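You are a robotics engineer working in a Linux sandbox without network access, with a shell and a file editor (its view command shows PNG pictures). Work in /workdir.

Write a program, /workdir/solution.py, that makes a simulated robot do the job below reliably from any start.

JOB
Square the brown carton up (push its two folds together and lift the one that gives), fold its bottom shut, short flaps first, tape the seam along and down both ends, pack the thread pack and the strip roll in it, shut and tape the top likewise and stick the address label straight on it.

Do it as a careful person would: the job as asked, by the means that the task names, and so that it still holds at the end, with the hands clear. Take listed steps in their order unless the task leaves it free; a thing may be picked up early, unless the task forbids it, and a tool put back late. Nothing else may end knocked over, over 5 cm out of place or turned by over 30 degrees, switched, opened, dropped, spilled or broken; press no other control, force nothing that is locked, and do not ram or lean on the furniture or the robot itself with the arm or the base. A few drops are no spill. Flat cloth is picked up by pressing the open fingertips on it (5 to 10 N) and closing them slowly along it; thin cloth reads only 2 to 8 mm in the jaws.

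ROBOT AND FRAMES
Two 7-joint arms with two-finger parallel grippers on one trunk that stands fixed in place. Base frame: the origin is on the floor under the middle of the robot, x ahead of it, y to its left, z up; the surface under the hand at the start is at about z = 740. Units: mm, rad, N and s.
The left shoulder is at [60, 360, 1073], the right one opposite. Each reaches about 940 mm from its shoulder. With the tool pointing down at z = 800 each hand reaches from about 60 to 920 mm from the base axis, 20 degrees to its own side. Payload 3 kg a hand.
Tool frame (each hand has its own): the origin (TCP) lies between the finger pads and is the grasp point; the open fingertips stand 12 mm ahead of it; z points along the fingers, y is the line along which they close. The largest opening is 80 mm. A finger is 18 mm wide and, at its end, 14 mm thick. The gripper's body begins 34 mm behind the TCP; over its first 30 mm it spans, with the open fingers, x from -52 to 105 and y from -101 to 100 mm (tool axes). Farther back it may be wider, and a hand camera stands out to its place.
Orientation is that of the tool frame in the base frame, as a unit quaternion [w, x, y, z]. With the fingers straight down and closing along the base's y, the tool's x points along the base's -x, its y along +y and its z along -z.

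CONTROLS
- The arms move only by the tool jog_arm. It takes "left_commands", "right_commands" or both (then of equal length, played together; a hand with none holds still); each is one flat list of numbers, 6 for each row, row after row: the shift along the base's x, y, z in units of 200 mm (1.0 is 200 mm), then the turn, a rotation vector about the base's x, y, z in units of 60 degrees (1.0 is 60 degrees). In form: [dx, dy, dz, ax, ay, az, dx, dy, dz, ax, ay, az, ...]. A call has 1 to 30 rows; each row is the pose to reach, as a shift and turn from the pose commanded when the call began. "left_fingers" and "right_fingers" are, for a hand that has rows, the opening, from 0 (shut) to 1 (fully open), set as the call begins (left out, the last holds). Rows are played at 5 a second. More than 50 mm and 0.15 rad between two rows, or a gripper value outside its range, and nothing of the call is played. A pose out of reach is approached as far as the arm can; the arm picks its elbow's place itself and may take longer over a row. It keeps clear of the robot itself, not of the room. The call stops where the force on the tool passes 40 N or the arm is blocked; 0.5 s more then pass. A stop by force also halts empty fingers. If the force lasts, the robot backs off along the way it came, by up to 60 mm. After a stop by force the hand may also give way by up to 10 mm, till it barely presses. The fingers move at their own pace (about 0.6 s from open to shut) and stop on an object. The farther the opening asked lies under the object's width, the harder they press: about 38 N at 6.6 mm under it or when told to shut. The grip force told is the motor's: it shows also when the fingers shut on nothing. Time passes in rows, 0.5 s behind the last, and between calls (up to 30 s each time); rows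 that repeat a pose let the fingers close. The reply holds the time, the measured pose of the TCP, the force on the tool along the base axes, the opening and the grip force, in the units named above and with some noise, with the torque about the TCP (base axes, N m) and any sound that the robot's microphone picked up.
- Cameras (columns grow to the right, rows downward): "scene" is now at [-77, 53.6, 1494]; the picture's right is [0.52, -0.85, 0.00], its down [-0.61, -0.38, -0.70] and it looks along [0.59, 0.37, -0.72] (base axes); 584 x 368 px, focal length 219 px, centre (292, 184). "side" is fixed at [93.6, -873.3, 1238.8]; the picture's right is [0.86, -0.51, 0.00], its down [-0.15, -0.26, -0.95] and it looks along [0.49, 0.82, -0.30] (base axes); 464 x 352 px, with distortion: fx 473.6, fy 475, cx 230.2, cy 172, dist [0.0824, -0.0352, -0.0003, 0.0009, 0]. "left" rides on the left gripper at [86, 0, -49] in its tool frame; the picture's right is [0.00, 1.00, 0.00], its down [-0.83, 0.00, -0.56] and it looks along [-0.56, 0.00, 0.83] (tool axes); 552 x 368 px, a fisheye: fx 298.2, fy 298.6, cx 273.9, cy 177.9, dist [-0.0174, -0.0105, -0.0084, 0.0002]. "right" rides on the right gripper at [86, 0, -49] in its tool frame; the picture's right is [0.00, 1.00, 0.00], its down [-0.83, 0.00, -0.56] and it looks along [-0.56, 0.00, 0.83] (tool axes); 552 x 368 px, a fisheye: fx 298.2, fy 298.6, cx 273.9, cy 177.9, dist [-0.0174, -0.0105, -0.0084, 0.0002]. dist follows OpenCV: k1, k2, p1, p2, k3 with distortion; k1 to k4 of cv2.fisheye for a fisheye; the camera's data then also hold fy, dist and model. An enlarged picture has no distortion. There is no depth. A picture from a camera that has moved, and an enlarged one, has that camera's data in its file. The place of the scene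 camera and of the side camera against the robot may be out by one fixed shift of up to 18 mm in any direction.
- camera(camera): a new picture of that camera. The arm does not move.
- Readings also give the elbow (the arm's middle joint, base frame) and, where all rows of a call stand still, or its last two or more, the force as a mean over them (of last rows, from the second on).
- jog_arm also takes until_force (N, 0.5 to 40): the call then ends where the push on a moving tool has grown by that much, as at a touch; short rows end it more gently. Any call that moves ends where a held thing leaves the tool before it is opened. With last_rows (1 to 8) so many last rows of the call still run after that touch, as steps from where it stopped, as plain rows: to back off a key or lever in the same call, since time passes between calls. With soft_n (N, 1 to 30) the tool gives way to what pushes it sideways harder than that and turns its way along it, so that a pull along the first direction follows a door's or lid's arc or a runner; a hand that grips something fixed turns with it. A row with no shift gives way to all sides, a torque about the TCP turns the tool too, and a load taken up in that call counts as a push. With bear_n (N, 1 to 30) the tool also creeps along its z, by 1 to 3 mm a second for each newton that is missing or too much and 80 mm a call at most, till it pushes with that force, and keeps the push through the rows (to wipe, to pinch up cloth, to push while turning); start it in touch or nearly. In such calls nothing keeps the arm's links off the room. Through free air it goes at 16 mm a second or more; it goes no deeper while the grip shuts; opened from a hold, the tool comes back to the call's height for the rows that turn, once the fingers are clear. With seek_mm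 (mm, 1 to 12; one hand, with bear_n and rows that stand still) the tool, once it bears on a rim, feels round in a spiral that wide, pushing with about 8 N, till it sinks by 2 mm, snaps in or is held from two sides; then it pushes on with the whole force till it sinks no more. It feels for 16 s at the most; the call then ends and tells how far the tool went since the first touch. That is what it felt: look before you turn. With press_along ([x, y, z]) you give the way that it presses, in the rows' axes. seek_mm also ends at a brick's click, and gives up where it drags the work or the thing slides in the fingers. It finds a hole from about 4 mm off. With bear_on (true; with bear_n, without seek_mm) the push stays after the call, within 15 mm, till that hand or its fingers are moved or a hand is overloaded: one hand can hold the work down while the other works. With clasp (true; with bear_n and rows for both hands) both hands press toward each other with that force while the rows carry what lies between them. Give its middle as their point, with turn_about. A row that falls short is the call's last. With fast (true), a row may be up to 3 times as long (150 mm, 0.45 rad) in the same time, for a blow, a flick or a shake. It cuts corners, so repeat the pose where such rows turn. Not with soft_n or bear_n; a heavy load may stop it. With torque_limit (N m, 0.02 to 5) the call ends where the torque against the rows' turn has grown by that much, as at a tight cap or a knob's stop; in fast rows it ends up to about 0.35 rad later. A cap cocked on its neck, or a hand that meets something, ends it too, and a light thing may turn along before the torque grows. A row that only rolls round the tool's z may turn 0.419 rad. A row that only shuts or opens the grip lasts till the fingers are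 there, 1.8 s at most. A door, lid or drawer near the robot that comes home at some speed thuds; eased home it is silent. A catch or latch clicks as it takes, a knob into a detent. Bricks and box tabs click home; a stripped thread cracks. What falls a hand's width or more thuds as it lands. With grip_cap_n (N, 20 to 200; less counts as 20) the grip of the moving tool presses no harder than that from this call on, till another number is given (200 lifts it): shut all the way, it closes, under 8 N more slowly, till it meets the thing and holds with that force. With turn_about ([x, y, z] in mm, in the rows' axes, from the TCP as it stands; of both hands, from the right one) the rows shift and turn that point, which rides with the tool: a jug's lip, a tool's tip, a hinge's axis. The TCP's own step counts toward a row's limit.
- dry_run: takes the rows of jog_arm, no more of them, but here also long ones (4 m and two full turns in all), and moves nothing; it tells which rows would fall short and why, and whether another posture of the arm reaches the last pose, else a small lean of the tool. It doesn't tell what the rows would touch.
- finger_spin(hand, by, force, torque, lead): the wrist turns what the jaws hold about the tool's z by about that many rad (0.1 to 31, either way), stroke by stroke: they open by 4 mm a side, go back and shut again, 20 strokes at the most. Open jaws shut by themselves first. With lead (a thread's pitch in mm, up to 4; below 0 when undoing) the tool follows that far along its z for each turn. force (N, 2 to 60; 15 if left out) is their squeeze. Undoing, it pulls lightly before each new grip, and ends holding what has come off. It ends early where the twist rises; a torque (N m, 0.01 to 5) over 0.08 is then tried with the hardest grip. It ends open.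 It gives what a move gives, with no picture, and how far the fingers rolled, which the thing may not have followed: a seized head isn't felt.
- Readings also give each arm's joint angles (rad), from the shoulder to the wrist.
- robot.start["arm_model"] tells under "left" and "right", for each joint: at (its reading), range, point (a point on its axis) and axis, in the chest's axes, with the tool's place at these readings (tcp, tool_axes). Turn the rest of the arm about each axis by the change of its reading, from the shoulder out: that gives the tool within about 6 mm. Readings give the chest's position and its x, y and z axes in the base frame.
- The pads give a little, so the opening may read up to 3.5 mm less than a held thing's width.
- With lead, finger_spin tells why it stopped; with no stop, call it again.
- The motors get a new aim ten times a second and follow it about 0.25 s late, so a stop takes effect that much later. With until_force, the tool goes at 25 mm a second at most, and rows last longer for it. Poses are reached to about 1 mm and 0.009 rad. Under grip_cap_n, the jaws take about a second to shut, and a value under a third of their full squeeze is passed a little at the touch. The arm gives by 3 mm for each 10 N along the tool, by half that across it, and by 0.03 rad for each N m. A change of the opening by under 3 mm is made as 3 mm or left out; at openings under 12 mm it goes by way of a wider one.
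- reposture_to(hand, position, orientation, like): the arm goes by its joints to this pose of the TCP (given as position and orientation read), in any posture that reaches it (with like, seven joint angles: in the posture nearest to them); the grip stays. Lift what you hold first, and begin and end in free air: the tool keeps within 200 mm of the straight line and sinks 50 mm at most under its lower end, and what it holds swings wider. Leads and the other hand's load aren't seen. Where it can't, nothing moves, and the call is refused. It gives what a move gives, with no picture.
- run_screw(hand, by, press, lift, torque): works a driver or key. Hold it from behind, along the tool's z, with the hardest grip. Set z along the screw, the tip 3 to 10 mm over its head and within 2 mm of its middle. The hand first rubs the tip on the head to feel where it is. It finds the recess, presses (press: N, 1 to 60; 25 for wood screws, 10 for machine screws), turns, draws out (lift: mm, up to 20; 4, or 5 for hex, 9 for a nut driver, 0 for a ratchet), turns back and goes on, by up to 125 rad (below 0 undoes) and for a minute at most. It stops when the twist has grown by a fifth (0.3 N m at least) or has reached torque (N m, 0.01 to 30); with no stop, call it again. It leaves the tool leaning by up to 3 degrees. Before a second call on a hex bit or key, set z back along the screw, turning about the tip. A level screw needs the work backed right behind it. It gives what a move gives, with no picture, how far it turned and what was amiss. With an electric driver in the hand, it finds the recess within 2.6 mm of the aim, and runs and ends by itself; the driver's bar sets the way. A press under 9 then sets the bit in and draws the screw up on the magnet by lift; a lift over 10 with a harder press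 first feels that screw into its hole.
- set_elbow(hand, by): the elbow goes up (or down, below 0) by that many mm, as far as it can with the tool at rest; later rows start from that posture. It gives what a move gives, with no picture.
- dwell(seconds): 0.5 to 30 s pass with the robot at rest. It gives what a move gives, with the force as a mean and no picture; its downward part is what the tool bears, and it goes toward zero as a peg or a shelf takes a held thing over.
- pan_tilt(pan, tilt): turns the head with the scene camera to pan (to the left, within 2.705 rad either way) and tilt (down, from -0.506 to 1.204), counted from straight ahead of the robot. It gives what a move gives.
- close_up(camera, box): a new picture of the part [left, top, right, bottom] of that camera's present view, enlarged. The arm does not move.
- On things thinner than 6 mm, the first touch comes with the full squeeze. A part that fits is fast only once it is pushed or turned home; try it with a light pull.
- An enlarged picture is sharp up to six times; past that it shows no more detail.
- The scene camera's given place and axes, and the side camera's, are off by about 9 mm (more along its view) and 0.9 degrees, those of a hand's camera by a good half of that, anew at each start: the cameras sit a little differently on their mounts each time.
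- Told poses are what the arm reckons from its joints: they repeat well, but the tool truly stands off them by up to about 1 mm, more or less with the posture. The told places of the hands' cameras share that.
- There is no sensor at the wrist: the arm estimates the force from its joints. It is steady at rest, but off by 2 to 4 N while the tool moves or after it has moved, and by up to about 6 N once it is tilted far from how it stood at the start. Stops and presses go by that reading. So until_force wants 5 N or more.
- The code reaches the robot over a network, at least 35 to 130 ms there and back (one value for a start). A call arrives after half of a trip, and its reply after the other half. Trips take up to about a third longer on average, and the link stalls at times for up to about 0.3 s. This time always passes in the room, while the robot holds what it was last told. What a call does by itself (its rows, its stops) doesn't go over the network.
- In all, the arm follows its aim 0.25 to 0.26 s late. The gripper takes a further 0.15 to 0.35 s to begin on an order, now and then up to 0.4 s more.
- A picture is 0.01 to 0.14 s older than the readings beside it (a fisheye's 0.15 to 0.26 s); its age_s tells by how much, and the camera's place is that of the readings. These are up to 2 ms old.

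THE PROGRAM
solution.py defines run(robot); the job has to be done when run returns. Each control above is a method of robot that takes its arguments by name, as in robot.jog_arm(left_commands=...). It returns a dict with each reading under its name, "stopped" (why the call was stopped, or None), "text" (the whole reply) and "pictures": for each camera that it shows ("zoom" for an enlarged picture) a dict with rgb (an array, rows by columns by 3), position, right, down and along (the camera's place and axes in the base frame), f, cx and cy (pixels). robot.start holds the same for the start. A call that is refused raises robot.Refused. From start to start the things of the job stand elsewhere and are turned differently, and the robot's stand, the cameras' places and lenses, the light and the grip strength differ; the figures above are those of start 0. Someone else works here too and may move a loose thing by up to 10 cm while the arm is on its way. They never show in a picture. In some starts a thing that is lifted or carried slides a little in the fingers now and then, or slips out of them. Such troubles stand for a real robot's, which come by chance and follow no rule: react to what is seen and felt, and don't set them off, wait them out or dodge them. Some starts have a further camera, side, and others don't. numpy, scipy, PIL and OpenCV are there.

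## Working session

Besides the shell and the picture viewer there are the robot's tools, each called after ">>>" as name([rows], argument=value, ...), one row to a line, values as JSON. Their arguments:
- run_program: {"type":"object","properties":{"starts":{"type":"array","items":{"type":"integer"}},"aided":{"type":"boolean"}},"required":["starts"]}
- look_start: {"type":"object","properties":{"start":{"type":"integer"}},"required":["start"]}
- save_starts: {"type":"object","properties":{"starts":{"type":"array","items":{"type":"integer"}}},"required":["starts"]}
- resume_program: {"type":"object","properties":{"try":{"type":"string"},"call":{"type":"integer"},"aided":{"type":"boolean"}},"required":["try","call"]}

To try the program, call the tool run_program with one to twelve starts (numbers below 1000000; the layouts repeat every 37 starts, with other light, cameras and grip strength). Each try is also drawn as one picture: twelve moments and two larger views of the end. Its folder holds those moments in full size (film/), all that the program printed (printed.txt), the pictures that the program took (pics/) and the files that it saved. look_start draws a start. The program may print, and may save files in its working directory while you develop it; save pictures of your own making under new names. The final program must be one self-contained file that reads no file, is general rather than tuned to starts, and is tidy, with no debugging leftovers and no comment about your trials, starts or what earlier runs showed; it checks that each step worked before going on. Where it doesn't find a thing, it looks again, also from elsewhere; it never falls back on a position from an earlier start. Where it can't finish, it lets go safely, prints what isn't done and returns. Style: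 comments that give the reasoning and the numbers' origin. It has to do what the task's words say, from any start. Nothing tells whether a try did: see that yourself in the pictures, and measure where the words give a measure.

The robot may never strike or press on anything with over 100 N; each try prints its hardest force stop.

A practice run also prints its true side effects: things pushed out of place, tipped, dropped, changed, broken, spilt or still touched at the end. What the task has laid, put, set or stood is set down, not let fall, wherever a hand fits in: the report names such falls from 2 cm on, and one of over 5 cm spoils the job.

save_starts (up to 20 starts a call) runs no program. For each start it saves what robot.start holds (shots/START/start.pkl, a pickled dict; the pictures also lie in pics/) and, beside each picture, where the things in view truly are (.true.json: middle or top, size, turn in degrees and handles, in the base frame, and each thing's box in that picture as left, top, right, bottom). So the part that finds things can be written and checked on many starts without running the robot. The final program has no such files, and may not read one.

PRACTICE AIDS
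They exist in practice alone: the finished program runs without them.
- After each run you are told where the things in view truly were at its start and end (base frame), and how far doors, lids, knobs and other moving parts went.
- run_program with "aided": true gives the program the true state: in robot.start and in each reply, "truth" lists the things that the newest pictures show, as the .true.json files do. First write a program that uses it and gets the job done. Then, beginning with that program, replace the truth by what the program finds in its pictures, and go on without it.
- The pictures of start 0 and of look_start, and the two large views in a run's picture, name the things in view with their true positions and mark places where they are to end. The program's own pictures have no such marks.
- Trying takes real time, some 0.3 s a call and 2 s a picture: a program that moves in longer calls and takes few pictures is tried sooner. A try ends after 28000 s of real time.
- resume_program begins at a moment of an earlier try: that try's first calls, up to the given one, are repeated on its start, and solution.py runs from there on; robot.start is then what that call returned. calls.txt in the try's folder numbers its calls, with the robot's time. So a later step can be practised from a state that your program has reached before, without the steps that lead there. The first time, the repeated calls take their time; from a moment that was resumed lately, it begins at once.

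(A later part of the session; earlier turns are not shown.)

```bash
cd /workdir; cat src/d_arms.py src/c_things.py; cat dev/mk.py dev/hook.py
```

```text
# ---------------------------------------------------------------- moving

def mirrored(pose):
    """The right hand's twin of a pose of the left hand."""
    flip = np.diag([1.0, -1.0, 1.0])
    return flip @ pose[0], flip @ pose[1] @ flip


def pair(pose):
    return {LEFT: pose, RIGHT: mirrored(pose)}


class Arms:
    """The robot's controls in terms of poses: (position, rotation matrix), either of which may be None
    to keep it. With `at`, poses are given in the axes of a thing that stands at that place."""

    def __init__(self, robot):
        self.robot, self.now, self.heard = robot, dict(robot.start), ""
        self.aim = {hand: self.pose(hand) for hand, _ in SIDES}

    def call(self, name, **arguments):
        reply = getattr(self.robot, name)(**arguments)
        self.now.update(reply)
        self.heard += "".join(line for line in reply["text"].splitlines() if line.startswith("heard"))
        return reply

    def pose(self, hand):
        w, x, y, z = self.now[hand + "_orientation"]
        return vec(*self.now[hand + "_position"]), Rotation.from_quat([x, y, z, w]).as_matrix()

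    def opening(self, hand):
        return self.now[hand + "_opening"]

    def force(self, hand):
        return vec(*self.now[hand + "_force"])

    @staticmethod
    def absolute(pose, at, last):
        return (last[0] if pose[0] is None else placed(pose[0], at),
                last[1] if pose[1] is None else rot(Z, at[2]) @ pose[1])

    def move(self, *waypoints, at=(0, 0, 0), step=40, turn=8, hold=0, fingers=None, **options):
        """Moves straight through the waypoints ({hand: pose}) by at most `step` and `turn` a row, and
        waits `hold` rows. True if a touch that was asked for ended it."""
        hands = [hand for hand, _ in SIDES if any(hand in w for w in waypoints)]
        rows = [{hand: self.aim[hand] for hand in hands}]
        for waypoint in waypoints:
            ways = {}
            for hand, (p, r) in rows[-1].items():
                to_p, to_r = self.absolute(waypoint.get(hand, (None, None)), at, (p, r))
                ways[hand] = p, r, to_p - p, Rotation.from_matrix(to_r @ r.T).as_rotvec()
            count = max(1, int(np.ceil(max(max(np.linalg.norm(shift) / step, np.degrees(np.linalg.norm(spin)) / turn)
                                           for _, _, shift, spin in ways.values()) - 1e-6)))
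            rows += [{hand: (p + shift * k, Rotation.from_rotvec(spin * k).as_matrix() @ r)
                      for hand, (p, r, shift, spin) in ways.items()} for k in np.arange(1, count + 1) / count]
        rows = rows[1:] + rows[-1:] * hold
        if fingers is not None:
            options.update({hand + "_fingers": min(fingers / 80, 1) for hand in hands})
        for part in np.array_split(np.array(rows), np.ceil(len(rows) / 30)):
            for hand in hands:
                p0, r0 = self.aim[hand]
                options[hand + "_commands"] = [float(v) for p, r in (row[hand] for row in part) for v in (
                    *(p - p0) / 200, *Rotation.from_matrix(r @ r0.T).as_rotvec() / (np.pi / 3))]
            reply = self.call("jog_arm", **options)
            self.aim.update(part[-1])
            if reply["stopped"]:
                self.aim = {hand: self.pose(hand) for hand, _ in SIDES}
                if "as much as was asked" in reply["stopped"]:
                    return True
                raise Trouble(reply["stopped"])
            for hand in hands:
                if "out of reach" in reply["text"] and np.linalg.norm(self.pose(hand)[0] - self.aim[hand][0]) > 5:
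                    self.aim[hand] = self.pose(hand)
                    raise Trouble(f"the {hand} hand doesn't reach its pose")
        return False

    def go(self, hand, *poses, **options):
        return self.move(*({hand: pose} for pose in poses), **options)

    def shift(self, hands, by, **options):
        return self.move({hand: (self.aim[hand][0] + by, None) for hand in hands}, **options)

    def rise(self, hands, height):
        ways = {hand: (vec(*self.aim[hand][0][:2], height), None) for hand in hands if self.aim[hand][0][2] < height - 1}
        if ways:
            self.move(ways)

    def grip(self, hand, opening, **options):
        self.go(hand, (None, None), fingers=opening, hold=4, **options)
        return self.opening(hand)

    def tuck(self):
        """Raises the left elbow, which brings it in, away from the wall."""
        if self.now["left_elbow"][1] > 320:
            self.call("set_elbow", hand=LEFT, by=150)

    def solve(self, hand, pose, like):
        """The joint angles for this pose that Newton's method reaches from those in `like`."""
        model, angles = self.now["arm_model"][hand], vec(*like)
        for _ in range(25):
            turn, origin, points, axes = np.eye(3), vec(*self.now["chest position"]), [], []
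            for point, axis, change in zip(model["point"], model["axis"], angles - model["at"]):
                points.append(turn @ point + origin)
                axes.append(turn @ axis)
                spin = rot(axis, np.degrees(change))
                origin, turn = origin + turn @ (point - spin @ point), turn @ spin
            tcp = turn @ model["tcp"] + origin
            miss = np.r_[(pose[0] - tcp) / 1000, Rotation.from_matrix(pose[1] @ model["tool_axes"] @ turn.T).as_rotvec()]
            slopes = np.hstack([np.cross(axes, tcp - points) / 1000, axes]).T
            step = slopes.T @ np.linalg.solve(slopes @ slopes.T + 1e-4 * np.eye(6), miss)
            angles = np.clip(angles + step / max(1, np.abs(step).max() / 0.4), *np.transpose(model["range"]))
        return angles.tolist()

    def swing(self, hand, pose, like, at=(0, 0, 0)):
        """Goes by the joints. The posture is given exactly, which leaves the arm no choice of elbow."""
        position, turn = pose = self.absolute(pose, at, self.aim[hand])
        x, y, z, w = Rotation.from_matrix(turn).as_quat().tolist()
        reply = self.call("reposture_to", hand=hand, position=position.tolist(), orientation=[w, x, y, z],
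                          like=self.solve(hand, pose, like))
        self.aim[hand] = pose
        if reply["stopped"]:
            self.aim = {hand: self.pose(hand) for hand, _ in SIDES}
            raise Trouble(reply["stopped"])

    def hover(self, hand, position, yaw=0):
        """Swings to there with the fingers down. Straight moves that turn the hand, or that raise the upper arm
        through the vertical, carry the elbow outward, and the wall is near. So the shoulder stays square,
        or turns inward where the upper arm leans ahead (from 560 out at z = 1040, nearer when lower)."""
        side = dict(SIDES)[hand]
        across, ahead = 360 - side * position[1], position[0] - 60
        inward = np.arctan2(across, ahead)
        shoulder = max(inward + 0.2, 0) * (np.hypot(across, ahead) > 560 + 0.7 * (position[2] - 1040))
        try:
            self.swing(hand, (position, down(yaw)), [shoulder, 0, inward - shoulder, 2.2, 0, 1, inward + side * np.radians(yaw)])
        except self.robot.Refused:      # a swing needs more room beside the other arm than a straight move
            self.go(hand, (position, down(yaw)))


# Postures (the same numbers serve either arm). All keep the elbow in, as there is a wall on the left.
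PUSHING = [0.1, -0.12, -0.1, 2.71, 0.6, 0.65, -2.1]
CLASPING = [0.18, 0.3, 0.01, 2.6, 1.97, 1.18, -0.59]
TIPPING = [0.14, 0.44, -0.03, 2.5, 2.0, 1.5, -1.4]
FOLDING = [0.1, 0.4, 0.0, 2.4, 1.6, 1.3, 0.3]
TAPING = [0.45, 1.0, -0.4, 1.3, 2.0, 1.57, 1.4]
PEELING = [-0.06, 0.64, 0.33, 1.9, -2.04, 0.69, 0.45]


# ---------------------------------------------------------------- poses of the hands at the carton
# A fingertip ends 12 beyond the TCP and is 18 wide, hence the 12s and 9s.

def from_hinge(across, height):
    """A point of the carton's cross-section while it is pushed open, from the left hinge of its bottom wall."""
    return vec(0, 100 - across, TABLE + 3.5 + height)


def pusher(angle, press, lift, lean):
    """The left hand against the foot of the left wall, leaning away so that the wall misses its body."""
    finger, side = vec(sin(lean), -cos(lean)), vec(cos(lean), sin(lean))
    height = -2.5 + 12 * cos(lean) + 9 * sin(lean)
    tip, body = vec(0, height) + 9 * side + 12 * finger, vec(0, height) + 50 * side - 45 * finger
    by_tip = -tip[0] - 3.5 * sin(angle) - np.tan(np.radians(lean)) * min(tip[1], 0)
    by_body = (vec(-sin(angle), cos(angle)) @ body - 3.5) / sin(angle)
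    return from_hinge(min(by_tip, by_body) + press, height + lift), rot(X, -lean) @ down(-90)


def lifter(angle, press, lift=0):
    """The right hand with the edge of its fingertips in the groove of the right fold, which rises as the
    carton opens. Flat, it must push on the upper layer alone: a push on the lower one holds the carton shut."""
    lean = np.interp(angle, (10, 50), (25, 0))
    edge = vec(200, lift + np.interp(angle, (10, 30), (1.3, 0))) + (140 - press) * vec(cos(angle), sin(angle))
    tcp = edge + 12 * vec(sin(lean), cos(lean)) + 9 * vec(cos(lean), -sin(lean))
    return from_hinge(*tcp), rot(X, lean) @ down(90)


def bender(angle, press, gap):
    """The right hand astride that fold, 50 open: one fingertip on the top wall, one at the side wall."""
    square, lean = min(angle, 90), np.interp(angle, (100, 125), (15, 0))
    height = 140 * sin(square) + 3.5 + gap - 50 * sin(15)
    fold = vec(200 + 140 * cos(square) + 3.5 * sin(square), 140 * sin(square) - 3.5 * cos(square))
    across = max(fold[0] - (fold[1] - height) * np.tan(np.radians(15)), 200 + (3.5 + height * cos(square)) / sin(square))
    upper = (vec(across - press, height) + 50 * vec(-cos(15), sin(15))
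             + 140 * vec(cos(angle) - cos(square), sin(angle) - sin(square)))
    tcp = upper - 25 * vec(-cos(lean), sin(lean)) + 12 * vec(sin(lean), cos(lean))
    return from_hinge(*tcp), rot(X, lean) @ down()


def slanted(out, height, slant):
    """Both hands from the sides, fingertips at this place, `slant` off the vertical, cameras on top."""
    turn = rot(X, -slant) @ down(90)
    return pair((vec(0, out, height) - 12 * turn[:, 2], turn))


def at_long_flaps(middle, out, up, slant):
    return slanted(71.75 + out, middle + LONG_HINGE + up, slant)


def spreading(angle):
    """Fingertips (out, up from the hinge), slanted by 45, that bend a long flap outward by this angle:
    first the finger's side leads the flap's edge, then its tip takes over, 50 from the hinge."""
    along, normal = vec(sin(angle), cos(angle)), vec(-cos(angle), sin(angle))
    if angle < 45:
        return (FLAP * along + 1.75 * normal - np.interp(angle, (0, 45), (13, 20)) * vec(sin(45), cos(45))
                - 9 * vec(cos(45), -sin(45)))
    return 50 * along + (1.75 + 9 * cos(angle - 45)) * normal


def folding(angle, reach=50):
    """Fingertips, slanted by 70, that hold a long flap at this angle from outside."""
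    along, normal = vec(-sin(angle), cos(angle)), vec(cos(angle), sin(angle))
    if angle < -70:
        return FLAP * along + 1.75 * normal - (FLAP - reach) * vec(sin(70), cos(70)) + 9 * vec(cos(70), -sin(70))
    return reach * along + (1.75 + 9 * abs(cos(angle + 70))) * normal


def peeling(skew):
    """Fingers that dip by 38 towards the label's end, `skew` off its length, closing on its faces."""
    ahead, up = rot(Y, 38) @ X, rot(Y, 38) @ Z
    finger = rot(up, skew) @ ahead
    return np.column_stack([np.cross(up, finger), up, finger])


ROLLER = (178.0, 37.5)      # the gun's roller from the grip: along the handle, and across it


GUN_SPOT = (500, -250)      # right of the work place, with room for the gun to turn all round


def gun_route(start, end):
    """Poses that bring the level gun from one place to another. It is heavy enough to knock things over
    if it falls, so it stays 35 over the table, and turns only at its spot."""
    turning = [(*GUN_SPOT, yaw) for yaw in np.linspace(start[2], end[2], 4)]
    places = [start, (GUN_SPOT[0], *start[1:]), *turning, (GUN_SPOT[0], *end[1:]), end]
    return [(vec(x, y, 805), down(yaw)) for x, y, yaw in places]


# From lying there with its head to the right up to hanging from its handle, the head staying low.
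GUN_RISING = [(vec(*GUN_SPOT, 805) + (0, 130 * (cos(a) - 1), 160 * sin(a)), rot(X, a) @ down(-90)) for a in range(0, 91, 15)]


def gun_pose(roller, lean, length=ROLLER[0], force=np.zeros(3)):
    """The right hand's pose that puts the gun's roller there, the handle leaning towards the robot by
    `lean`. Arm and grip give by 0.3 mm/N and 0.04 rad/N m, so the pose lies deeper by what `force` takes."""
    handle = vec(sin(lean), 0, -cos(lean))
    turn = np.column_stack([-handle, np.cross(-Y, handle), Y])
    lever = -turn @ vec(length, ROLLER[1], 0)
    return (roller - lever - 0.3 * force,
            Rotation.from_rotvec(-0.04 * np.cross(lever, force) / 1000).as_matrix() @ turn)


# ---------------------------------------------------------------- the things

class Lie:
    """One way in which a thing may lie: its solids (z from the floor), the yaws to try when looking for it,
    and the width that the jaws read when the TCP is at the height `grip`."""

    def __init__(self, solids, yaws, width=None, grip=None, plate=None):
        self.solids, self.yaws, self.width, self.grip, self.plate = solids, yaws, width, grip, plate


class Thing:
    """What to look for: its colour, the hand that looks at it from `back` before and `above` over it, and
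    its lies: first the usual one, then any that it may fall into."""

    def __init__(self, name, colour, hand, back, above, *lies):
        self.name, self.colour, self.hand, self.back, self.lies = name, colour, hand, back, lies
        self.solids = lies[0].solids
        self.top = max(s[:, 2].max() for s in self.solids)
        self.look_height = self.top + above


def gun_lie(roll, pitch, height):
    """The gun's handle, roll, tape and side plate: rolled about the handle, the head raised by `pitch`.
    It is gripped at the handle's middle."""
    tape = vec(*((x, y, z) for x, y in ((118, 50), (168, -45), (189, -37)) for z in (-24, 24)))
    parts = (block((-114, 17), (-11, 11), (-13, 13)), drum(73, 25, 53, (-24, 24)), tape,
             vec((0, 34, -27), (105, 34, -27), (180, -40, -27), (0, -21, -27)))
    *solids, plate = (part @ rot(X, -roll) @ rot(Y, pitch) + (TABLE + height) * Z for part in parts)
    return Lie(solids, ALL_ROUND, 22, TABLE + height - 45 * sin(pitch), plate)


ANY_YAW, ALL_ROUND = range(-90, 90, 5), range(-125, 235, 5)     # the latter as the right wrist can turn
# At yaw 0 the flat carton's folds lie left and right, and its bottom flaps point at the robot. It has
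# two layers, each a long wall (200, flaps out to 116) and a short one (140, flaps out to 112).
FLAT = Thing("carton", brown, LEFT, 114, 290, Lie(
    [block((-116, 116), (-170, 30), (749, 752.5)), block((-112, 112), (30, 170), (744, 749)),
     block((-116, 116), (-30, 170), (740, 743.5)), block((-112, 112), (-170, -30), (742, 746))], ANY_YAW))
# The goods are held by their top 14 mm, as the hand's body doesn't fit into the carton.
PACK = Thing("thread pack", purple, LEFT, 35, 190,
             Lie([block((-52.5, 52.5), (-19, 19), (740, 790))], ANY_YAW, 37, 788),
             Lie([block((-52.5, 52.5), (-25, 25), (740, 778))], ANY_YAW, 49, 777))
# Of the roll, the orange parts beside its paper band.
ROLL = Thing("strip roll", orange, LEFT, 35, 190,
             Lie([drum(0, 0, 26.7, (774, 790))], [0], 52.4, 788),
             Lie([drum(0, 0, 26.7, ends) @ rot(X, 90) + 766.7 * Z for ends in ((-25, -9), (9, 25))], ANY_YAW, 49, 786))
# Of the gun, its red handle and hub, about the place where the handle is gripped.
GUN_REDS = [block((-114, 17), (-10.5, 10.5), (757, 783)), drum(71.5, 26.5, 36.5, (797, 799))]
GUN = Thing("tape gun", red, RIGHT, 60, 220, Lie(GUN_REDS, ANY_YAW, 22, 770), Lie(GUN_REDS, ALL_ROUND, 22, 770))
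ON_PLATE, FLIPPED, ON_ROLLER, ON_ROLL = gun_lie(0, 0, 30), gun_lie(180, 4, 25), gun_lie(90, 7, 25), gun_lie(-90, 21, 51)
FALLEN_GUN = Thing("fallen tape gun", red_or_tape, RIGHT, 60, 220, ON_PLATE, FLIPPED, ON_ROLLER, ON_ROLL)
LABEL = Thing("address label", white, LEFT, 50, 170, Lie([block((-57, 57), (-38, 38), (814.5, 815))], range(-60, 61, 5)))
THINGS = (FLAT, PACK, ROLL, GUN, LABEL)
GUN_BODY = [block((-116, 10), (-11, 11), (740, 781)), drum(69, 26, 57, (740, 798)), block((60, 192), (-52, 0), (740, 798))]
FEEDER = [block((-57, 86), (-60, 60), (740, 815))]

CARD, SLOT = 3.5, 3     # the card's thickness, and what a flap is narrower than its wall on each side
HALF_LONG, HALF_WIDE = 100 + CARD, 70 + CARD      # the squared carton's outside
LONG_HINGE, SHORT_HINGE, FLAP = 46, 42, 70      # hinges from the middle of the walls, and a flap's length
ON_FLAPS, ON_BOTTOM = 856.0, 787.75     # height of that middle, bottom up on open flaps and upright


def opened(angle, upper, lower):
    """The opened carton about its middle, the seam along x, with this angle between its walls and its
    flaps (two short, two long) at those angles: 0 is in line with the wall and 90 is shut."""
    walls, flaps, short_side = [], [], 70 * vec(cos(angle), sin(angle), 0)
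    for i, (middle, way, half, hinge) in enumerate(((100 * X, angle - 90, 70, SHORT_HINGE), (-100 * X, angle + 90, 70, SHORT_HINGE),
                                                    (short_side, 90, 100, LONG_HINGE), (-short_side, -90, 100, LONG_HINGE))):
        walls.append(placed(block((0, CARD), (-half, half), (-hinge, hinge)), (*middle[:2], way)))
        for bend, mirror in ((upper[i], 1), (lower[i], -1)):
            flap = block((-CARD / 2, CARD / 2), (SLOT - half, half - SLOT), (0, FLAP)) @ rot(Y, bend) + vec(CARD / 2, 0, hinge)
            flaps.append(placed(flap * (1, 1, mirror), (*middle[:2], way)))
    return [np.vstack(walls), *flaps]


def standing(middle, place, flaps):
    """The carton on its open top flaps or on its shut bottom, by the height of its middle."""
    return [placed(s + middle * Z, place) for s in opened(90, flaps, [0 if middle == ON_FLAPS else 90] * 4)]


def tube(place, angle):
    """The carton on its front wall, the side walls at this angle to the table."""
    middle = vec(0, -70 * cos(angle), TABLE + CARD + 70 * sin(angle))
    return [placed(s @ vec(-Y, Z, -X) + middle, place) for s in opened(angle, [0] * 4, [0] * 4)]
# usage: mk.py [final] | mk.py until [run step]
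import sys,glob,pickle,os
src=''.join(open(f).read() for f in sorted(glob.glob('/workdir/src/*.py')))
if sys.argv[1]=='final':
    src=''.join(l for l in src.splitlines(True) if 'dbg(' not in l)
else:
    res=None
    if len(sys.argv)>2:
        res=glob.glob('/workdir/runs/%s*/state_%s.pkl'%(sys.argv[2],sys.argv[3]))[0]; print(res,'call',pickle.load(open(res,'rb'))[3])
    src+='\nRESUME=%r; UNTIL=%s; LETGO=%s; QUIET=True\n'%(res,sys.argv[1],bool(os.environ.get('LETGO')))+open('/workdir/dev/hook.py').read()
open('/workdir/solution.py','w').write(src); compile(src,'solution.py','exec')


# ================= dev hook =================
import pickle, json, sys, time
np.set_printoptions(precision=1, suppress=True, linewidth=200)
_call = Arms.call
DEV = {"n": 0, "ey": 0, "F": 0}
def _logged(self, name, **k):
    try: r = _call(self, name, **k); DEV["n"] += 1
    except self.robot.Refused as e: print('  REFUSED after #%d' % DEV['n'], name, k.get('hand'), k.get('position'), e); raise
    DEV["ey"] = max(DEV["ey"], self.now["left_elbow"][1])
    with open("log.jsonl", "a") as f:
        f.write(json.dumps({"n": DEV["n"], "name": name, "args": k, "r": {a: b for a, b in r.items() if a not in ("pictures", "arm_model")}}, default=lambda o: np.asarray(o).tolist()) + "\n")
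    keep = [l for l in r["text"].split("\n") if not l.startswith(("clock", "left_", "right_", "chest", "head pan", "left joints", "right joints", "stops so far", "hardest", "taken", "heard: rip")) and "f, cx and cy" not in l]
    keep = [l for l in keep if "as much as was asked" not in l]
    if name == "reposture_to" and np.abs(np.subtract(k["like"], r[k["hand"] + "_joint angles"])).max() > 0.25: print("  #%d POSTURE" % DEV["n"], k["hand"], np.round(k["like"], 2).tolist(), r[k["hand"] + "_joint angles"])
    if keep: print("  #%d" % DEV["n"], name, " | ".join(keep)[:220])
    if self.now["left_elbow"][1] > 402 and name != "camera": print("  #%d ELBOW" % DEV["n"], self.now["left_elbow"], self.now["left_position"])
    return r
Arms.call = _logged
def _keep_aims(name):
    old = getattr(Arms, name)
    def new(self, *a, **k):
        try: return old(self, *a, **k)
        finally: DEV.setdefault("aims", {})[DEV["n"]] = dict(self.aim); pickle.dump(DEV["aims"], open("aims.pkl", "wb"))
    setattr(Arms, name, new)
_keep_aims("move"); _keep_aims("swing")
def _truth(job): return {t["name"]: t for t in job.arms.now.get("truth", [])}
def dbg(job, tag, *a):
    T = _truth(job); c = T.get("brown carton")
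    o = " C %s y%s t%s" % (c["centre"], c["yaw"], c["tilt"]) if c else ""
    o += " " + " ".join("%s:%d" % ("".join(w[0] for w in n.split()[2:]), t["now"]) for n, t in sorted(T.items()) if "now" in t)
    if tag in ("survey", "tape"): o = ""
    if tag in ("roll", "hold"): o = o.split(" bbf")[0]
    print("  #%d" % DEV["n"], tag, *a, "||" + o if T else "")
def _wrap(name, f):
    old = getattr(Job, name)
    def new(self, *a, **k):
        r = old(self, *a, **k); f(self, r, *a, **k); return r
    setattr(Job, name, new)
_fit = fit
def fit(views, colour, shape, guess, doubt, *a, **k):
    r = _fit(views, colour, shape, guess, doubt, *a, **k); DEV["fit"] = r
    ims = []
    for v in views:
        im = np.clip(v.data["rgb"] * 1.4, 0, 255).astype(np.uint8); S = shape(r[0]); w, n = outline(v, S)
        for u, vv in v.pixels(w @ np.vstack(S)):
            if 0 <= u < im.shape[1] - 1 and 0 <= vv < im.shape[0] - 1: im[int(round(vv)), int(round(u))] = (0, 255, 0)
        ims.append(im)
    cv2.imwrite("fit_%03d.png" % DEV["n"], np.hstack(ims)[..., ::-1])
    return r
def _spot(job, r, thing, *a, **k):
    t = _truth(job).get({"carton": "brown carton", "tape gun": "red tape gun", "fallen tape gun": "red tape gun"}.get(thing.name, thing.name)); e = ""
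    if t and r is not None:
        c = vec(*t["centre"][:2]); y = t["yaw"]
        if thing is FLAT: c = c + 70 * vec(cos(y), sin(y))
        if thing in (GUN, FALLEN_GUN): c = vec(*t["handles"][0][:2]) + 56 * vec(cos(y), sin(y))
        e = "err %s" % vec(*(r[:2] - c), wrap(r[2] - y, 90) if thing is not ROLL else 0)
    print("  #%d spot" % DEV["n"], thing.name, r, "lie%d" % thing.lies.index(job.lie.get(thing, thing.lies[0])), "tilt%s" % (t and t.get("tilt")), "share %.2f" % DEV.get("fit", (0, 0))[1], e)
_wrap("spot", _spot)
def _keeps(job, r, hand, *a):
    if not r: print("  #%d SLIP" % DEV["n"], hand, job.arms.pose(hand)[0], job.arms.pose(hand)[1][:, 2], "after %.1f s" % (job.arms.now["clock"] - DEV.get("t0", 0)))
_wrap("keeps", _keeps)
_grip = Arms.grip
def _g(self, hand, opening, **k):
    r = _grip(self, hand, opening, **k)
    if "grip_cap_n" in k: DEV["t0"] = self.now["clock"]
    return r
Arms.grip = _g
for _n in ("measure", "calibrate"):
    _wrap(_n, lambda job, r, *a, _n=_n, **k: dbg(job, _n, DEV["fit"][0], "share %.2f" % DEV["fit"][1]))
def run(robot):
    job = Job(robot); first = 0
    job.arms.now.setdefault("arm_model", pickle.load(open("/workdir/shots/0/start.pkl", "rb"))["arm_model"])
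    if RESUME:
        first, state, aim, DEV["n"] = pickle.load(open(RESUME, "rb"))
        for c, (t, m) in state.pop("cams").items(): job.cameras[c].tint, job.cameras[c].mount = t, m
        things = {t.name: t for t in (*THINGS, FALLEN_GUN)}
        state["where"] = {things[k]: v for k, v in state["where"].items()}
        state["home"] = {things[k]: v for k, v in state.get("home", {}).items()}
        state["lie"] = {t: t.lies[state.get("lie", {}).get(t.name, 0)] for t in THINGS}; state["fallen"] = {things[k] for k in state.get("fallen", ())} | {FALLEN_GUN}
        state["held"] = {h: things[k] for h, k in state["held"].items()}
        job.__dict__.update(state); job.arms.aim = aim
    for i, (what, step) in enumerate(job.steps()):
        if i < first: continue
        if i > UNTIL: break
        state = {k: v for k, v in job.__dict__.items() if k not in ("arms", "cameras", "where", "held")}
        state["cams"] = {c: (v.tint, v.mount) for c, v in job.cameras.items()}
        state["where"] = {k.name: v for k, v in job.where.items()}
        state["home"] = {k.name: v for k, v in job.home.items()}
        state["lie"] = {t.name: t.lies.index(l) for t, l in job.lie.items()}; state["fallen"] = [t.name for t in job.fallen]
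        state["held"] = {h: k.name for h, k in job.held.items()}
        pickle.dump((i, state, job.arms.aim, DEV["n"]), open("state_%d.pkl" % i, "wb"))
        print("STEP", i, what, "@", DEV["n"], "t=%.0f" % job.arms.now["clock"], "ey %.0f" % DEV["ey"]); DEV["ey"] = 0
        try:
            step()
        except (Trouble, robot.Refused) as e:
            import traceback; traceback.print_exc(limit=-4, file=sys.stdout)
            print("FAILED", what, e, "@", DEV["n"])
            if LETGO: job.let_go()
            break
    if "after" in globals():
        try: after(job, job.arms)
        except (Trouble, robot.Refused) as e:
            import traceback; traceback.print_exc(limit=-4, file=sys.stdout); print("FAILED after", e, "@", DEV["n"])
    print(" " * 3000 if QUIET else "", "END @", DEV["n"], "ey %.0f" % DEV["ey"])
```

```bash
cd /workdir; for s in 14 20 2 18; do echo == $s; grep -E "STEP 5|STEP 11|seat|roll \(" runs/090_start$s/printed.txt | cut -c1-170 | awk '/STEP/{n=0} {n++; if(n<14)print}'; done
```

```text
== 14
STEP 5 tape the bottom @ 286 t=526 ey 374
  #301 seat 164.7 124.325 || C [452.0, 133.0, 856.0] y-180.0 t90 fbf:49 lbf:96 rbf:90 rw:88
  #306 seat 173.9 121.025 || C [452.0, 133.0, 856.0] y-180.0 t90 bbf:49 bw:91 fbf:49 ftf:0 lbf:96 ltf:0 lw:88 rbf:90 rtf:0 rw:88
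  #312 roll (112.0, -42, -22) [-3.7  0.3  2.1] shift 4.0 L 178.0 [ 2.8 -5.9 -3.6] -0.63 22.1 0 || C [452.0, 131.0, 856.0] y-180.0 t90
  #313 roll (112.0, -42, -22) [-3.5 -0.6  3.2] shift 0.3 L 178.0 [ 3.9 -5.7 -3.7] -0.76 22.3 0 || C [452.0, 131.0, 856.0] y-180.0 t90
  #314 roll (112.0, -42, -22) [ 0.1 -0.3  0.8] shift -3.3 L 178.0 [ 4.2 -5.4 -3.5] -0.8 22.7 0 || C [452.0, 131.0, 856.0] y-180.0 t90
  #315 roll (112.0, -22, -22) [ 1.  -0.7 -1.3] shift -3.1 L 178.0 [ 2.3 -5.4 -5.5] -0.77 22.9 0 || C [452.0, 131.0, 856.0] y-180.0 t90
  #316 roll (112.0, -3, -22) [ 0.2 -0.6 -0.9] shift -2.6 L 178.0 [ 1.4 -5.6 -4.9] -0.62 22.9 0 || C [452.0, 132.0, 856.0] y-180.0 t90
  #317 roll (92, 18, -15) [-0.6 -0.4  0.2] shift -2.6 L 178.0 [-1.8 -4.4 -4.5] -0.2 22.1 0 || C [452.0, 132.0, 856.0] y-180.0 t90
  #318 roll (75, 12, -15) [-2.7  1.7  2.5] shift -2.6 L 178.0 [-0.1 -5.1  3.1] 0.22 22.7 0 || C [452.0, 132.0, 856.0] y-180.0 t90
  #322 roll (55, 12, 5) [-6.9  1.6  1.6] shift -2.6 L 178.0 [-0.2 -4.4  5.1] 0.06 23.1 0 || C [452.0, 133.0, 856.0] y-180.0 t90
  #323 roll (10, 12, 12) [ 0.5  2.  -0.6] shift -3.0 L 178.9 [ 0.4 -5.1  1.5] -0.18 22.1 0 || C [452.0, 133.0, 856.0] y-180.0 t90
  #324 roll (-40, 12, 12) [ 0.8  1.2 -0. ] shift -2.9 L 178.6 [ 0.3 -4.4  1.8] -0.25 22.1 0 || C [452.0, 133.0, 856.0] y-180.0 t90
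== 20
STEP 5 tape the bottom @ 313 t=558 ey 373
  #328 seat 152.725 116.275 || C [449.0, 131.0, 856.0] y-180.0 t90 bbf:48 btf:0 bw:90 fbf:49 lbf:96 ltf:0 lw:89 rbf:89
  #333 seat 149.65 113.95 || C [449.0, 131.0, 856.0] y-180.0 t90 bbf:48 bw:90 fbf:49 ftf:0 lbf:96 lw:89 rbf:89 rtf:0 rw:89
  #339 roll (112.0, -42, -22) [-3.1 -0.3  2.9] shift 4.0 L 178.0 [ 3.2  0.6 -2.3] -0.82 22.1 1 || C [449.0, 131.0, 856.0] y-180.0 t90
  #340 roll (112.0, -42, -22) [-1.2 -0.9  1.3] shift 0.9 L 178.0 [ 2.9 -0.7 -2.3] -0.84 22.4 1 || C [449.0, 131.0, 856.0] y-180.0 t90
  #341 roll (112.0, -42, -22) [-1.4 -0.7  1. ] shift -0.3 L 178.0 [ 3.6 -0.6 -2.7] -0.86 22.4 1 || C [449.0, 131.0, 856.0] y-180.0 t90
  #342 roll (112.0, -42, -22) [-0.5 -0.6  0.8] shift -1.7 L 178.0 [ 3.6 -0.5 -2.6] -0.84 22.4 1 || C [449.0, 131.0, 856.0] y-180.0 t90
  #343 roll (112.0, -22, -22) [ 0.7 -1.5 -0.8] shift -2.2 L 178.0 [ 2.8 -0.9 -2.3] -0.74 22.7 2 || C [449.0, 131.0, 856.0] y-180.0 t90
  #344 roll (112.0, -3, -22) [ 0.5 -0.9 -0.5] shift -1.8 L 178.0 [ 2.9 -1.7 -3.6] -0.66 22.7 3 || C [449.0, 131.0, 856.0] y-180.0 t90
  #345 roll (92, 18, -15) [-1.3 -0.1  0.3] shift -1.8 L 178.0 [-0.2  0.1 -2.9] 0.16 22.1 3 || C [449.0, 131.0, 856.0] y-180.0 t90
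  #346 roll (75, 12, -15) [1.5 0.6 2. ] shift -1.8 L 178.0 [ 1.1 -0.1  5.6] 0.51 22.1 4 || C [449.0, 131.0, 856.0] y-180.0 t90
  #350 roll (55, 12, 5) [1.6 0.4 0.3] shift -1.8 L 178.0 [-1.8 -0.8  5.6] 0.2 22.1 1 || C [449.0, 131.0, 856.0] y-180.0 t90
  #351 roll (10, 12, 12) [ 0.5  0.4 -0.5] shift -1.9 L 178.2 [ 0.3 -0.3  3.7] -0.11 22.1 3 || C [449.0, 131.0, 856.0] y-180.0 t90
STEP 11 tape the top @ 527 t=996 ey 376
  #542 seat 178.15 127.9 || C [442.0, 133.0, 787.0] y1.0 t90 bbf:90 btf:48 bw:90 ftf:48 ltf:86 rtf:86 rw:89
  #547 seat 173.875 123.775 || C [442.0, 133.0, 787.0] y1.0 t90 btf:48 bw:90 fbf:90 ftf:48 lbf:89 ltf:86 lw:89 rtf:86 rw:89
  #553 roll (112.0, -42, -22) [-3.1 -0.7  2.5] shift 4.0 L 178.0 [ 2.7  0.2 -1.6] -0.63 22.1 0 || C [442.0, 133.0, 787.0] y1.0 t90
  #554 roll (112.0, -42, -22) [-1.9 -0.4  2.2] shift 0.9 L 178.0 [ 4.2  0.  -2.7] -0.77 22.1 0 || C [442.0, 133.0, 787.0] y1.0 t90
  #555 roll (112.0, -42, -22) [-0.4 -0.5  1.6] shift -1.0 L 178.0 [ 4.2  1.1 -2.1] -0.8 22.4 0 || C [442.0, 133.0, 787.0] y1.0 t90
  #556 roll (112.0, -22, -22) [-1.6 -0.6  1.3] shift -1.4 L 178.0 [ 3.7 -0.3 -3.6] -0.81 22.4 0 || C [442.0, 133.0, 787.0] y1.0 t90
  #557 roll (112.0, -3, -22) [-0.8 -0.9  1.6] shift -2.1 L 178.0 [ 3.6 -0.5 -3.7] -0.7 22.4 0 || C [442.0, 133.0, 787.0] y1.0 t90
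  #558 roll (92, 18, -15) [-0.6 -0.4  0.5] shift -2.1 L 178.0 [-0.5 -0.6 -3.4] 0.02 22.1 0 || C [442.0, 133.0, 787.0] y1.0 t90
  #559 roll (75, 12, -15) [1.7 1.6 1.7] shift -2.1 L 178.0 [-0.2 -0.3  7.2] 0.46 22.1 0 || C [442.0, 133.0, 787.0] y1.0 t90
  #563 roll (55, 12, 5) [0.8 1.2 0.5] shift -2.1 L 178.0 [-1.  -1.2  6.5] 0.09 22.1 0 || C [442.0, 133.0, 787.0] y1.0 t90
  #564 roll (10, 12, 12) [ 0.2  0.1 -0.4] shift -2.3 L 178.3 [-0.1 -0.8  4.3] -0.01 22.1 0 || C [442.0, 133.0, 787.0] y1.0 t90
  #565 roll (-40, 12, 12) [0.8 0.7 0. ] shift -2.2 L 178.1 [ 0.8 -0.3  3.8] -0.14 22.1 0 || C [442.0, 133.0, 787.0] y1.0 t90
== 2
STEP 5 tape the bottom @ 241 t=444 ey 373
  #256 seat 190.225 143.525 || C [452.0, 132.0, 856.0] y180.0 t90 bbf:49 fbf:49 lbf:90 rbf:95 rw:89
  #261 seat 185.675 141.325 || C [452.0, 132.0, 856.0] y180.0 t90 bbf:49 bw:90 fbf:49 ftf:0 lbf:90 lw:89 rbf:95 rtf:0 rw:89
  #267 roll (112.0, -42, -22) [-4.7 -0.5  2.9] shift 4.0 L 178.0 [ 9.6 -0.3 -5.9] -0.33 22.1 0 || C [452.0, 131.0, 856.0] y180.0 t90
  #268 roll (112.0, -42, -22) [-1.3 -0.9  1.9] shift -0.7 L 178.0 [12.   1.3 -6.4] -0.74 22.1 1 || C [452.0, 131.0, 856.0] y180.0 t90
  #269 roll (112.0, -42, -22) [-1.2 -0.9  1.4] shift -2.0 L 178.0 [11.6  1.7 -6.3] -0.77 22.1 1 || C [452.0, 131.0, 856.0] y180.0 t90
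  #270 roll (112.0, -42, -22) [-1.  -1.2  1.3] shift -3.2 L 178.0 [11.8  1.  -5.8] -0.81 22.1 1 || C [452.0, 131.0, 856.0] y180.0 t90
  #271 roll (112.0, -22, -22) [-1.1 -1.6  0.6] shift -4.2 L 178.0 [10.4  1.7 -8.7] -0.73 22.3 2 || C [452.0, 131.0, 856.0] y180.0 t90
  #272 roll (112.0, -3, -22) [-0.9 -1.4  0.8] shift -4.8 L 178.0 [10.5  0.1 -8.3] -0.78 22.3 3 || C [452.0, 131.0, 856.0] y180.0 t90
  #273 roll (92, 18, -15) [-0.9 -0.3  0.2] shift -4.8 L 178.0 [ 6.7  2.4 -5.7] 0.04 22.1 3 || C [452.0, 131.0, 856.0] y180.0 t90
  #274 roll (75, 12, -15) [1.6 0.8 2. ] shift -4.8 L 178.0 [6.  0.1 4.1] 0.67 22.1 4 || C [452.0, 131.0, 856.0] y180.0 t90
  #278 roll (55, 12, 5) [2.5 1.1 0.4] shift -4.8 L 178.0 [6.4 0.6 0.7] 0.11 22.1 1 || C [452.0, 132.0, 856.0] y180.0 t90
  #279 roll (10, 12, 12) [-0.3  0.8 -0.3] shift -4.8 L 178.2 [7.5 1.7 2.5] 0.04 22.1 3 || C [452.0, 132.0, 856.0] y180.0 t90
STEP 11 tape the top @ 510 t=940 ey 377
  #525 seat 188.375 141.925 || C [450.0, 133.0, 787.0] y1.0 t90 ftf:47 ltf:87 rtf:87
  #530 seat 184.325 139.825 || C [450.0, 133.0, 787.0] y1.0 t90 btf:49 bw:90 fbf:90 ftf:47 lbf:89 ltf:87 lw:89 rtf:87 rw:89
  #536 roll (112.0, -42, -22) [-4.8  0.6  2.6] shift 4.0 L 178.0 [ 7.   1.6 -5.6] -0.38 22.1 1 || C [450.0, 133.0, 787.0] y1.0 t90
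  #537 roll (112.0, -42, -22) [-1.5 -0.4  1.5] shift -0.8 L 178.0 [10.7  0.7 -4.8] -0.74 22.1 1 || C [450.0, 133.0, 787.0] y1.0 t90
  #538 roll (112.0, -42, -22) [-0.8 -0.1  2.1] shift -2.4 L 178.0 [11.2  0.9 -4.5] -0.74 22.1 1 || C [450.0, 133.0, 787.0] y1.0 t90
  #539 roll (112.0, -22, -22) [-1.2 -0.2  1.1] shift -3.1 L 178.0 [ 9.9  0.3 -7.6] -0.79 22.3 2 || C [450.0, 133.0, 787.0] y1.0 t90
  #540 roll (112.0, -3, -22) [-1.1 -0.8  1.1] shift -3.7 L 178.0 [12.   2.8 -7.6] -0.88 22.3 3 || C [450.0, 133.0, 787.0] y1.0 t90
  #541 roll (92, 18, -15) [-0.8 -0.7  0.3] shift -3.7 L 178.0 [ 6.8  2.1 -5.9] 0.05 22.1 3 || C [450.0, 133.0, 787.0] y1.0 t90
  #542 roll (75, 12, -15) [2.5 1.  1.3] shift -3.7 L 178.0 [9.  0.8 3.4] 0.66 22.1 4 || C [450.0, 133.0, 787.0] y1.0 t90
  #546 roll (55, 12, 5) [ 0.9  0.8 -0.3] shift -3.7 L 178.0 [4.8 0.9 0. ] 0.21 22.1 1 || C [450.0, 133.0, 787.0] y1.0 t90
  #547 roll (10, 12, 12) [ 0.8  0.6 -0.7] shift -3.7 L 177.8 [6.3 0.7 2.4] 0.02 22.1 3 || C [450.0, 133.0, 787.0] y1.0 t90
  #548 roll (-40, 12, 12) [ 1.2  1.3 -0.2] shift -3.5 L 177.4 [ 8.3 -2.   2. ] 0.06 22.1 5 || C [450.0, 133.0, 787.0] y1.0 t90
== 18
STEP 5 tape the bottom @ 248 t=456 ey 375
  #263 seat 173.4 130.875 || C [450.0, 132.0, 856.0] y-180.0 t90 bbf:49 fbf:49 lbf:93 rbf:91 rw:89
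  #268 seat 175.65 135.4 || C [450.0, 132.0, 856.0] y-180.0 t90 bbf:49 bw:90 fbf:49 ftf:0 lbf:93 ltf:0 lw:89 rbf:91 rtf:0 rw:89
  #274 roll (112.0, -42, -22) [-3.7 -0.4  2.3] shift 4.0 L 178.0 [ 3.2  0.  -4.6] -0.55 22.0 1 || C [450.0, 132.0, 856.0] y-180.0 t90
  #275 roll (112.0, -42, -22) [-2.4 -0.7  1.8] shift 0.3 L 178.0 [ 5.1  0.1 -4.7] -0.74 22.2 1 || C [450.0, 132.0, 856.0] y-180.0 t90
  #276 roll (112.0, -42, -22) [ 0.  -0.9  0. ] shift -2.1 L 178.0 [ 4.7 -0.4 -4.8] -0.74 22.5 1 || C [450.0, 132.0, 856.0] y-180.0 t90
  #277 roll (112.0, -22, -22) [-0.5 -0.5  0.6] shift -2.0 L 178.0 [ 5.6 -0.7 -6.6] -0.51 22.5 2 || C [450.0, 132.0, 856.0] y-180.0 t90
  #278 roll (112.0, -3, -22) [-0.2 -0.7  0.4] shift -2.3 L 178.0 [ 3.9 -0.1 -4.5] -0.43 22.5 3 || C [450.0, 132.0, 856.0] y-180.0 t90
  #279 roll (92, 18, -15) [-0.5  0.5 -0. ] shift -2.3 L 178.0 [ 1.5  0.3 -5.1] 0.01 22.0 3 || C [450.0, 132.0, 856.0] y-180.0 t90
  #280 roll (75, 12, -15) [1.7 0.8 2.2] shift -2.3 L 178.0 [1.5 0.2 4.3] 0.64 22.2 4 || C [450.0, 132.0, 856.0] y-180.0 t90
  #284 roll (55, 12, 5) [-2.   1.   1.2] shift -2.3 L 178.0 [ 0.6 -1.2  5.3] 0.43 22.5 1 || C [450.0, 132.0, 856.0] y-180.0 t90
  #285 roll (10, 12, 12) [1.6 0.4 0. ] shift -2.6 L 178.7 [1.6 0.5 2. ] -0.05 22.0 3 || C [450.0, 132.0, 856.0] y-180.0 t90
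  #286 roll (-40, 12, 12) [0.5 0.7 0.2] shift -2.6 L 178.8 [ 0.8 -0.8  4.7] 0.08 22.0 5 || C [450.0, 132.0, 856.0] y-180.0 t90
STEP 11 tape the top @ 490 t=919 ey 377
  #505 seat 170.875 129.15 || C [448.0, 134.0, 787.0] y0.0 t90 btf:49 ftf:47 ltf:87 rtf:87
  #510 seat 172.725 133.2 || C [448.0, 134.0, 787.0] y0.0 t90 btf:49 bw:90 fbf:90 ftf:47 lbf:89 ltf:87 lw:89 rtf:87 rw:89
  #516 roll (112.0, -42, -22) [-3.2  0.3  2.7] shift 4.0 L 178.0 [ 3.9 -0.1 -3.9] -0.46 22.0 0 || C [448.0, 134.0, 787.0] y0.0 t90
  #517 roll (112.0, -42, -22) [-2.2 -0.3  2.1] shift 0.8 L 178.0 [ 4.4 -0.9 -3.9] -0.77 22.2 1 || C [448.0, 134.0, 787.0] y0.0 t90
  #518 roll (112.0, -42, -22) [ 0.8 -0.1  1. ] shift -1.5 L 178.0 [ 4.9 -1.5 -4.4] -0.7 22.5 1 || C [448.0, 134.0, 787.0] y0.0 t90
  #519 roll (112.0, -22, -22) [-0.4  0.1  0.1] shift -0.7 L 178.0 [ 2.9  0.1 -4.3] -0.57 22.5 2 || C [448.0, 134.0, 787.0] y0.0 t90
  #520 roll (112.0, -3, -22) [-0.3 -0.2  1.1] shift -0.9 L 178.0 [ 4.9  0.4 -5. ] -0.42 22.5 3 || C [448.0, 134.0, 787.0] y0.0 t90
  #521 roll (92, 18, -15) [-0.3 -0.6  0.1] shift -0.9 L 178.0 [ 0.8  0.2 -5.2] 0.04 22.0 3 || C [448.0, 134.0, 787.0] y0.0 t90
  #522 roll (75, 12, -15) [2.  0.5 1.8] shift -0.9 L 178.0 [2.2 0.8 6. ] 0.58 22.0 5 || C [448.0, 134.0, 787.0] y0.0 t90
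  #526 roll (55, 12, 5) [1.5 1.4 0.4] shift -0.9 L 178.0 [1.8 0.5 3.4] 0.2 22.2 1 || C [448.0, 134.0, 787.0] y0.0 t90
  #527 roll (10, 12, 12) [1.  0.3 0.1] shift -1.0 L 178.2 [ 2.8 -0.2  2.2] -0.07 22.0 3 || C [448.0, 134.0, 787.0] y0.0 t90
  #528 roll (-40, 12, 12) [ 0.9  1.1 -0.2] shift -1.0 L 178.3 [ 0.8 -1.8  2.5] 0.03 22.0 5 || C [448.0, 134.0, 787.0] y0.0 t90
```

```bash
cd /workdir; ls runs/090_start14 runs/090_start14/pics | head -120; python3 dev/mk.py final; cp solution.py /workdir/dev/final_v0.py; wc solution.py
```

```text
runs/090_start14:
aims.pkl
calls.txt
film
film.png
fit_013.png
fit_035.png
fit_042.png
fit_047.png
fit_051.png
fit_055.png
fit_059.png
fit_066.png
fit_070.png
fit_084.png
fit_088.png
fit_111.png
fit_127.png
fit_134.png
fit_138.png
fit_152.png
fit_174.png
fit_190.png
fit_211.png
fit_226.png
fit_244.png
fit_257.png
fit_272.png
fit_286.png
fit_292.png
fit_296.png
log.jsonl
pics
printed.txt
solution.py
state_0.pkl
state_1.pkl
state_2.pkl
state_3.pkl
state_4.pkl
state_5.pkl

runs/090_start14/pics:
000_left.json
000_left.png
000_right.json
000_right.png
000_scene.json
000_scene.png
000_side.json
000_side.png
006_scene.json
006_scene.png
008_left.json
008_left.png
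010_right.json
010_right.png
015_left.json
015_left.png
020_left.json
020_left.png
024_left.json
024_left.png
027_left.json
027_left.png
034_right.json
034_right.png
037_right.json
037_right.png
041_right.json
041_right.png
046_left.json
046_left.png
051_right.json
051_right.png
057_left.json
057_left.png
062_left.json
062_left.png
067_left.json
067_left.png
072_left.json
072_left.png
075_left.json
075_left.png
080_left.json
080_left.png
085_left.json
085_left.png
102_left.json
102_left.png
107_left.json
107_left.png
135_left.json
135_left.png
154_left.json
154_left.png
157_left.json
157_left.png
161_left.json
161_left.png
166_left.json
166_left.png
182_left.json
182_left.png
186_left.json
186_left.png
189_left.json
189_left.png
193_left.json
193_left.png
198_right.json
198_right.png
202_right.json
202_right.png
205_right.json
205_right.png
222_left.json
222_left.png
224_right.json
 1572 10381 82645 solution.py
```

```bash
cd /workdir; ls runs/090_start14/pics/*right.png | tail -5; ls runs/090_start20/pics/*right.png | tail -22; ls runs/090_start14/film; cat dev/mont.py; sed -n 300,325p runs/090_start14/calls.txt | cut -c1-200
```

```text
runs/090_start14/pics/330_right.png
runs/090_start14/pics/337_right.png
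runs/090_start14/pics/341_right.png
runs/090_start14/pics/346_right.png
runs/090_start14/pics/351_right.png
runs/090_start20/pics/253_right.png
runs/090_start20/pics/276_right.png
runs/090_start20/pics/293_right.png
runs/090_start20/pics/313_right.png
runs/090_start20/pics/327_right.png
runs/090_start20/pics/343_right.png
runs/090_start20/pics/358_right.png
runs/090_start20/pics/364_right.png
runs/090_start20/pics/368_right.png
runs/090_start20/pics/374_right.png
runs/090_start20/pics/379_right.png
runs/090_start20/pics/439_right.png
runs/090_start20/pics/445_right.png
runs/090_start20/pics/473_right.png
runs/090_start20/pics/488_right.png
runs/090_start20/pics/521_right.png
runs/090_start20/pics/554_right.png
runs/090_start20/pics/583_right.png
runs/090_start20/pics/589_right.png
runs/090_start20/pics/593_right.png
runs/090_start20/pics/598_right.png
runs/090_start20/pics/603_right.png
00_0s.png
01_18s.png
02_53s.png
03_76s.png
04_101s.png
05_129s.png
06_180s.png
07_225s.png
08_282s.png
09_384s.png
10_534s.png
11_608s.png
import sys,glob
from PIL import Image, ImageDraw
# usage: mont.py out cols scale files...
out,cols,sc=sys.argv[1],int(sys.argv[2]),float(sys.argv[3]); fs=sys.argv[4:]
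ims=[Image.open(f).convert('RGB') for f in fs]
ims=[im.resize((int(im.width*sc),int(im.height*sc)),Image.LANCZOS) for im in ims]
w=max(i.width for i in ims); h=max(i.height for i in ims)
M=Image.new('RGB',(w*cols,h*((len(ims)+cols-1)//cols)))
for i,im in enumerate(ims):
    ImageDraw.Draw(im).text((3,3),fs[i].split('/')[-1][:-4],fill=(255,255,0))
    M.paste(im,((i%cols)*w,(i//cols)*h))
M.save(out)
300 547.8 s dwell
301 547.9 s camera
302 552.8 s jog_arm
303 557.4 s jog_arm
304 559.4 s reposture_to
305 560.5 s dwell
306 560.6 s camera
307 562.6 s reposture_to
308 564.1 s jog_arm
309 567.3 s jog_arm
310 569.3 s jog_arm
311 572.5 s jog_arm
312 573.7 s jog_arm
313 574.9 s jog_arm
314 576.1 s jog_arm
315 577.9 s jog_arm
316 579.5 s jog_arm
317 584.7 s jog_arm
318 587.1 s jog_arm
319 588.7 s jog_arm
320 589.7 s jog_arm
321 591.5 s reposture_to
322 595.1 s jog_arm
323 598.3 s jog_arm
324 600.9 s jog_arm
325 604.0 s jog_arm
```

```bash
cd /workdir; python3 dev/mont.py dev/m.png 3 0.9 runs/090_start14/pics/{346,351}_right.png runs/090_start14/film/11_608s.png runs/090_start20/pics/{374,379,598,603}_right.png runs/090_start20/film/11*.png runs/090_start14/pics/341_right.png
```

```text
(no output)
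```

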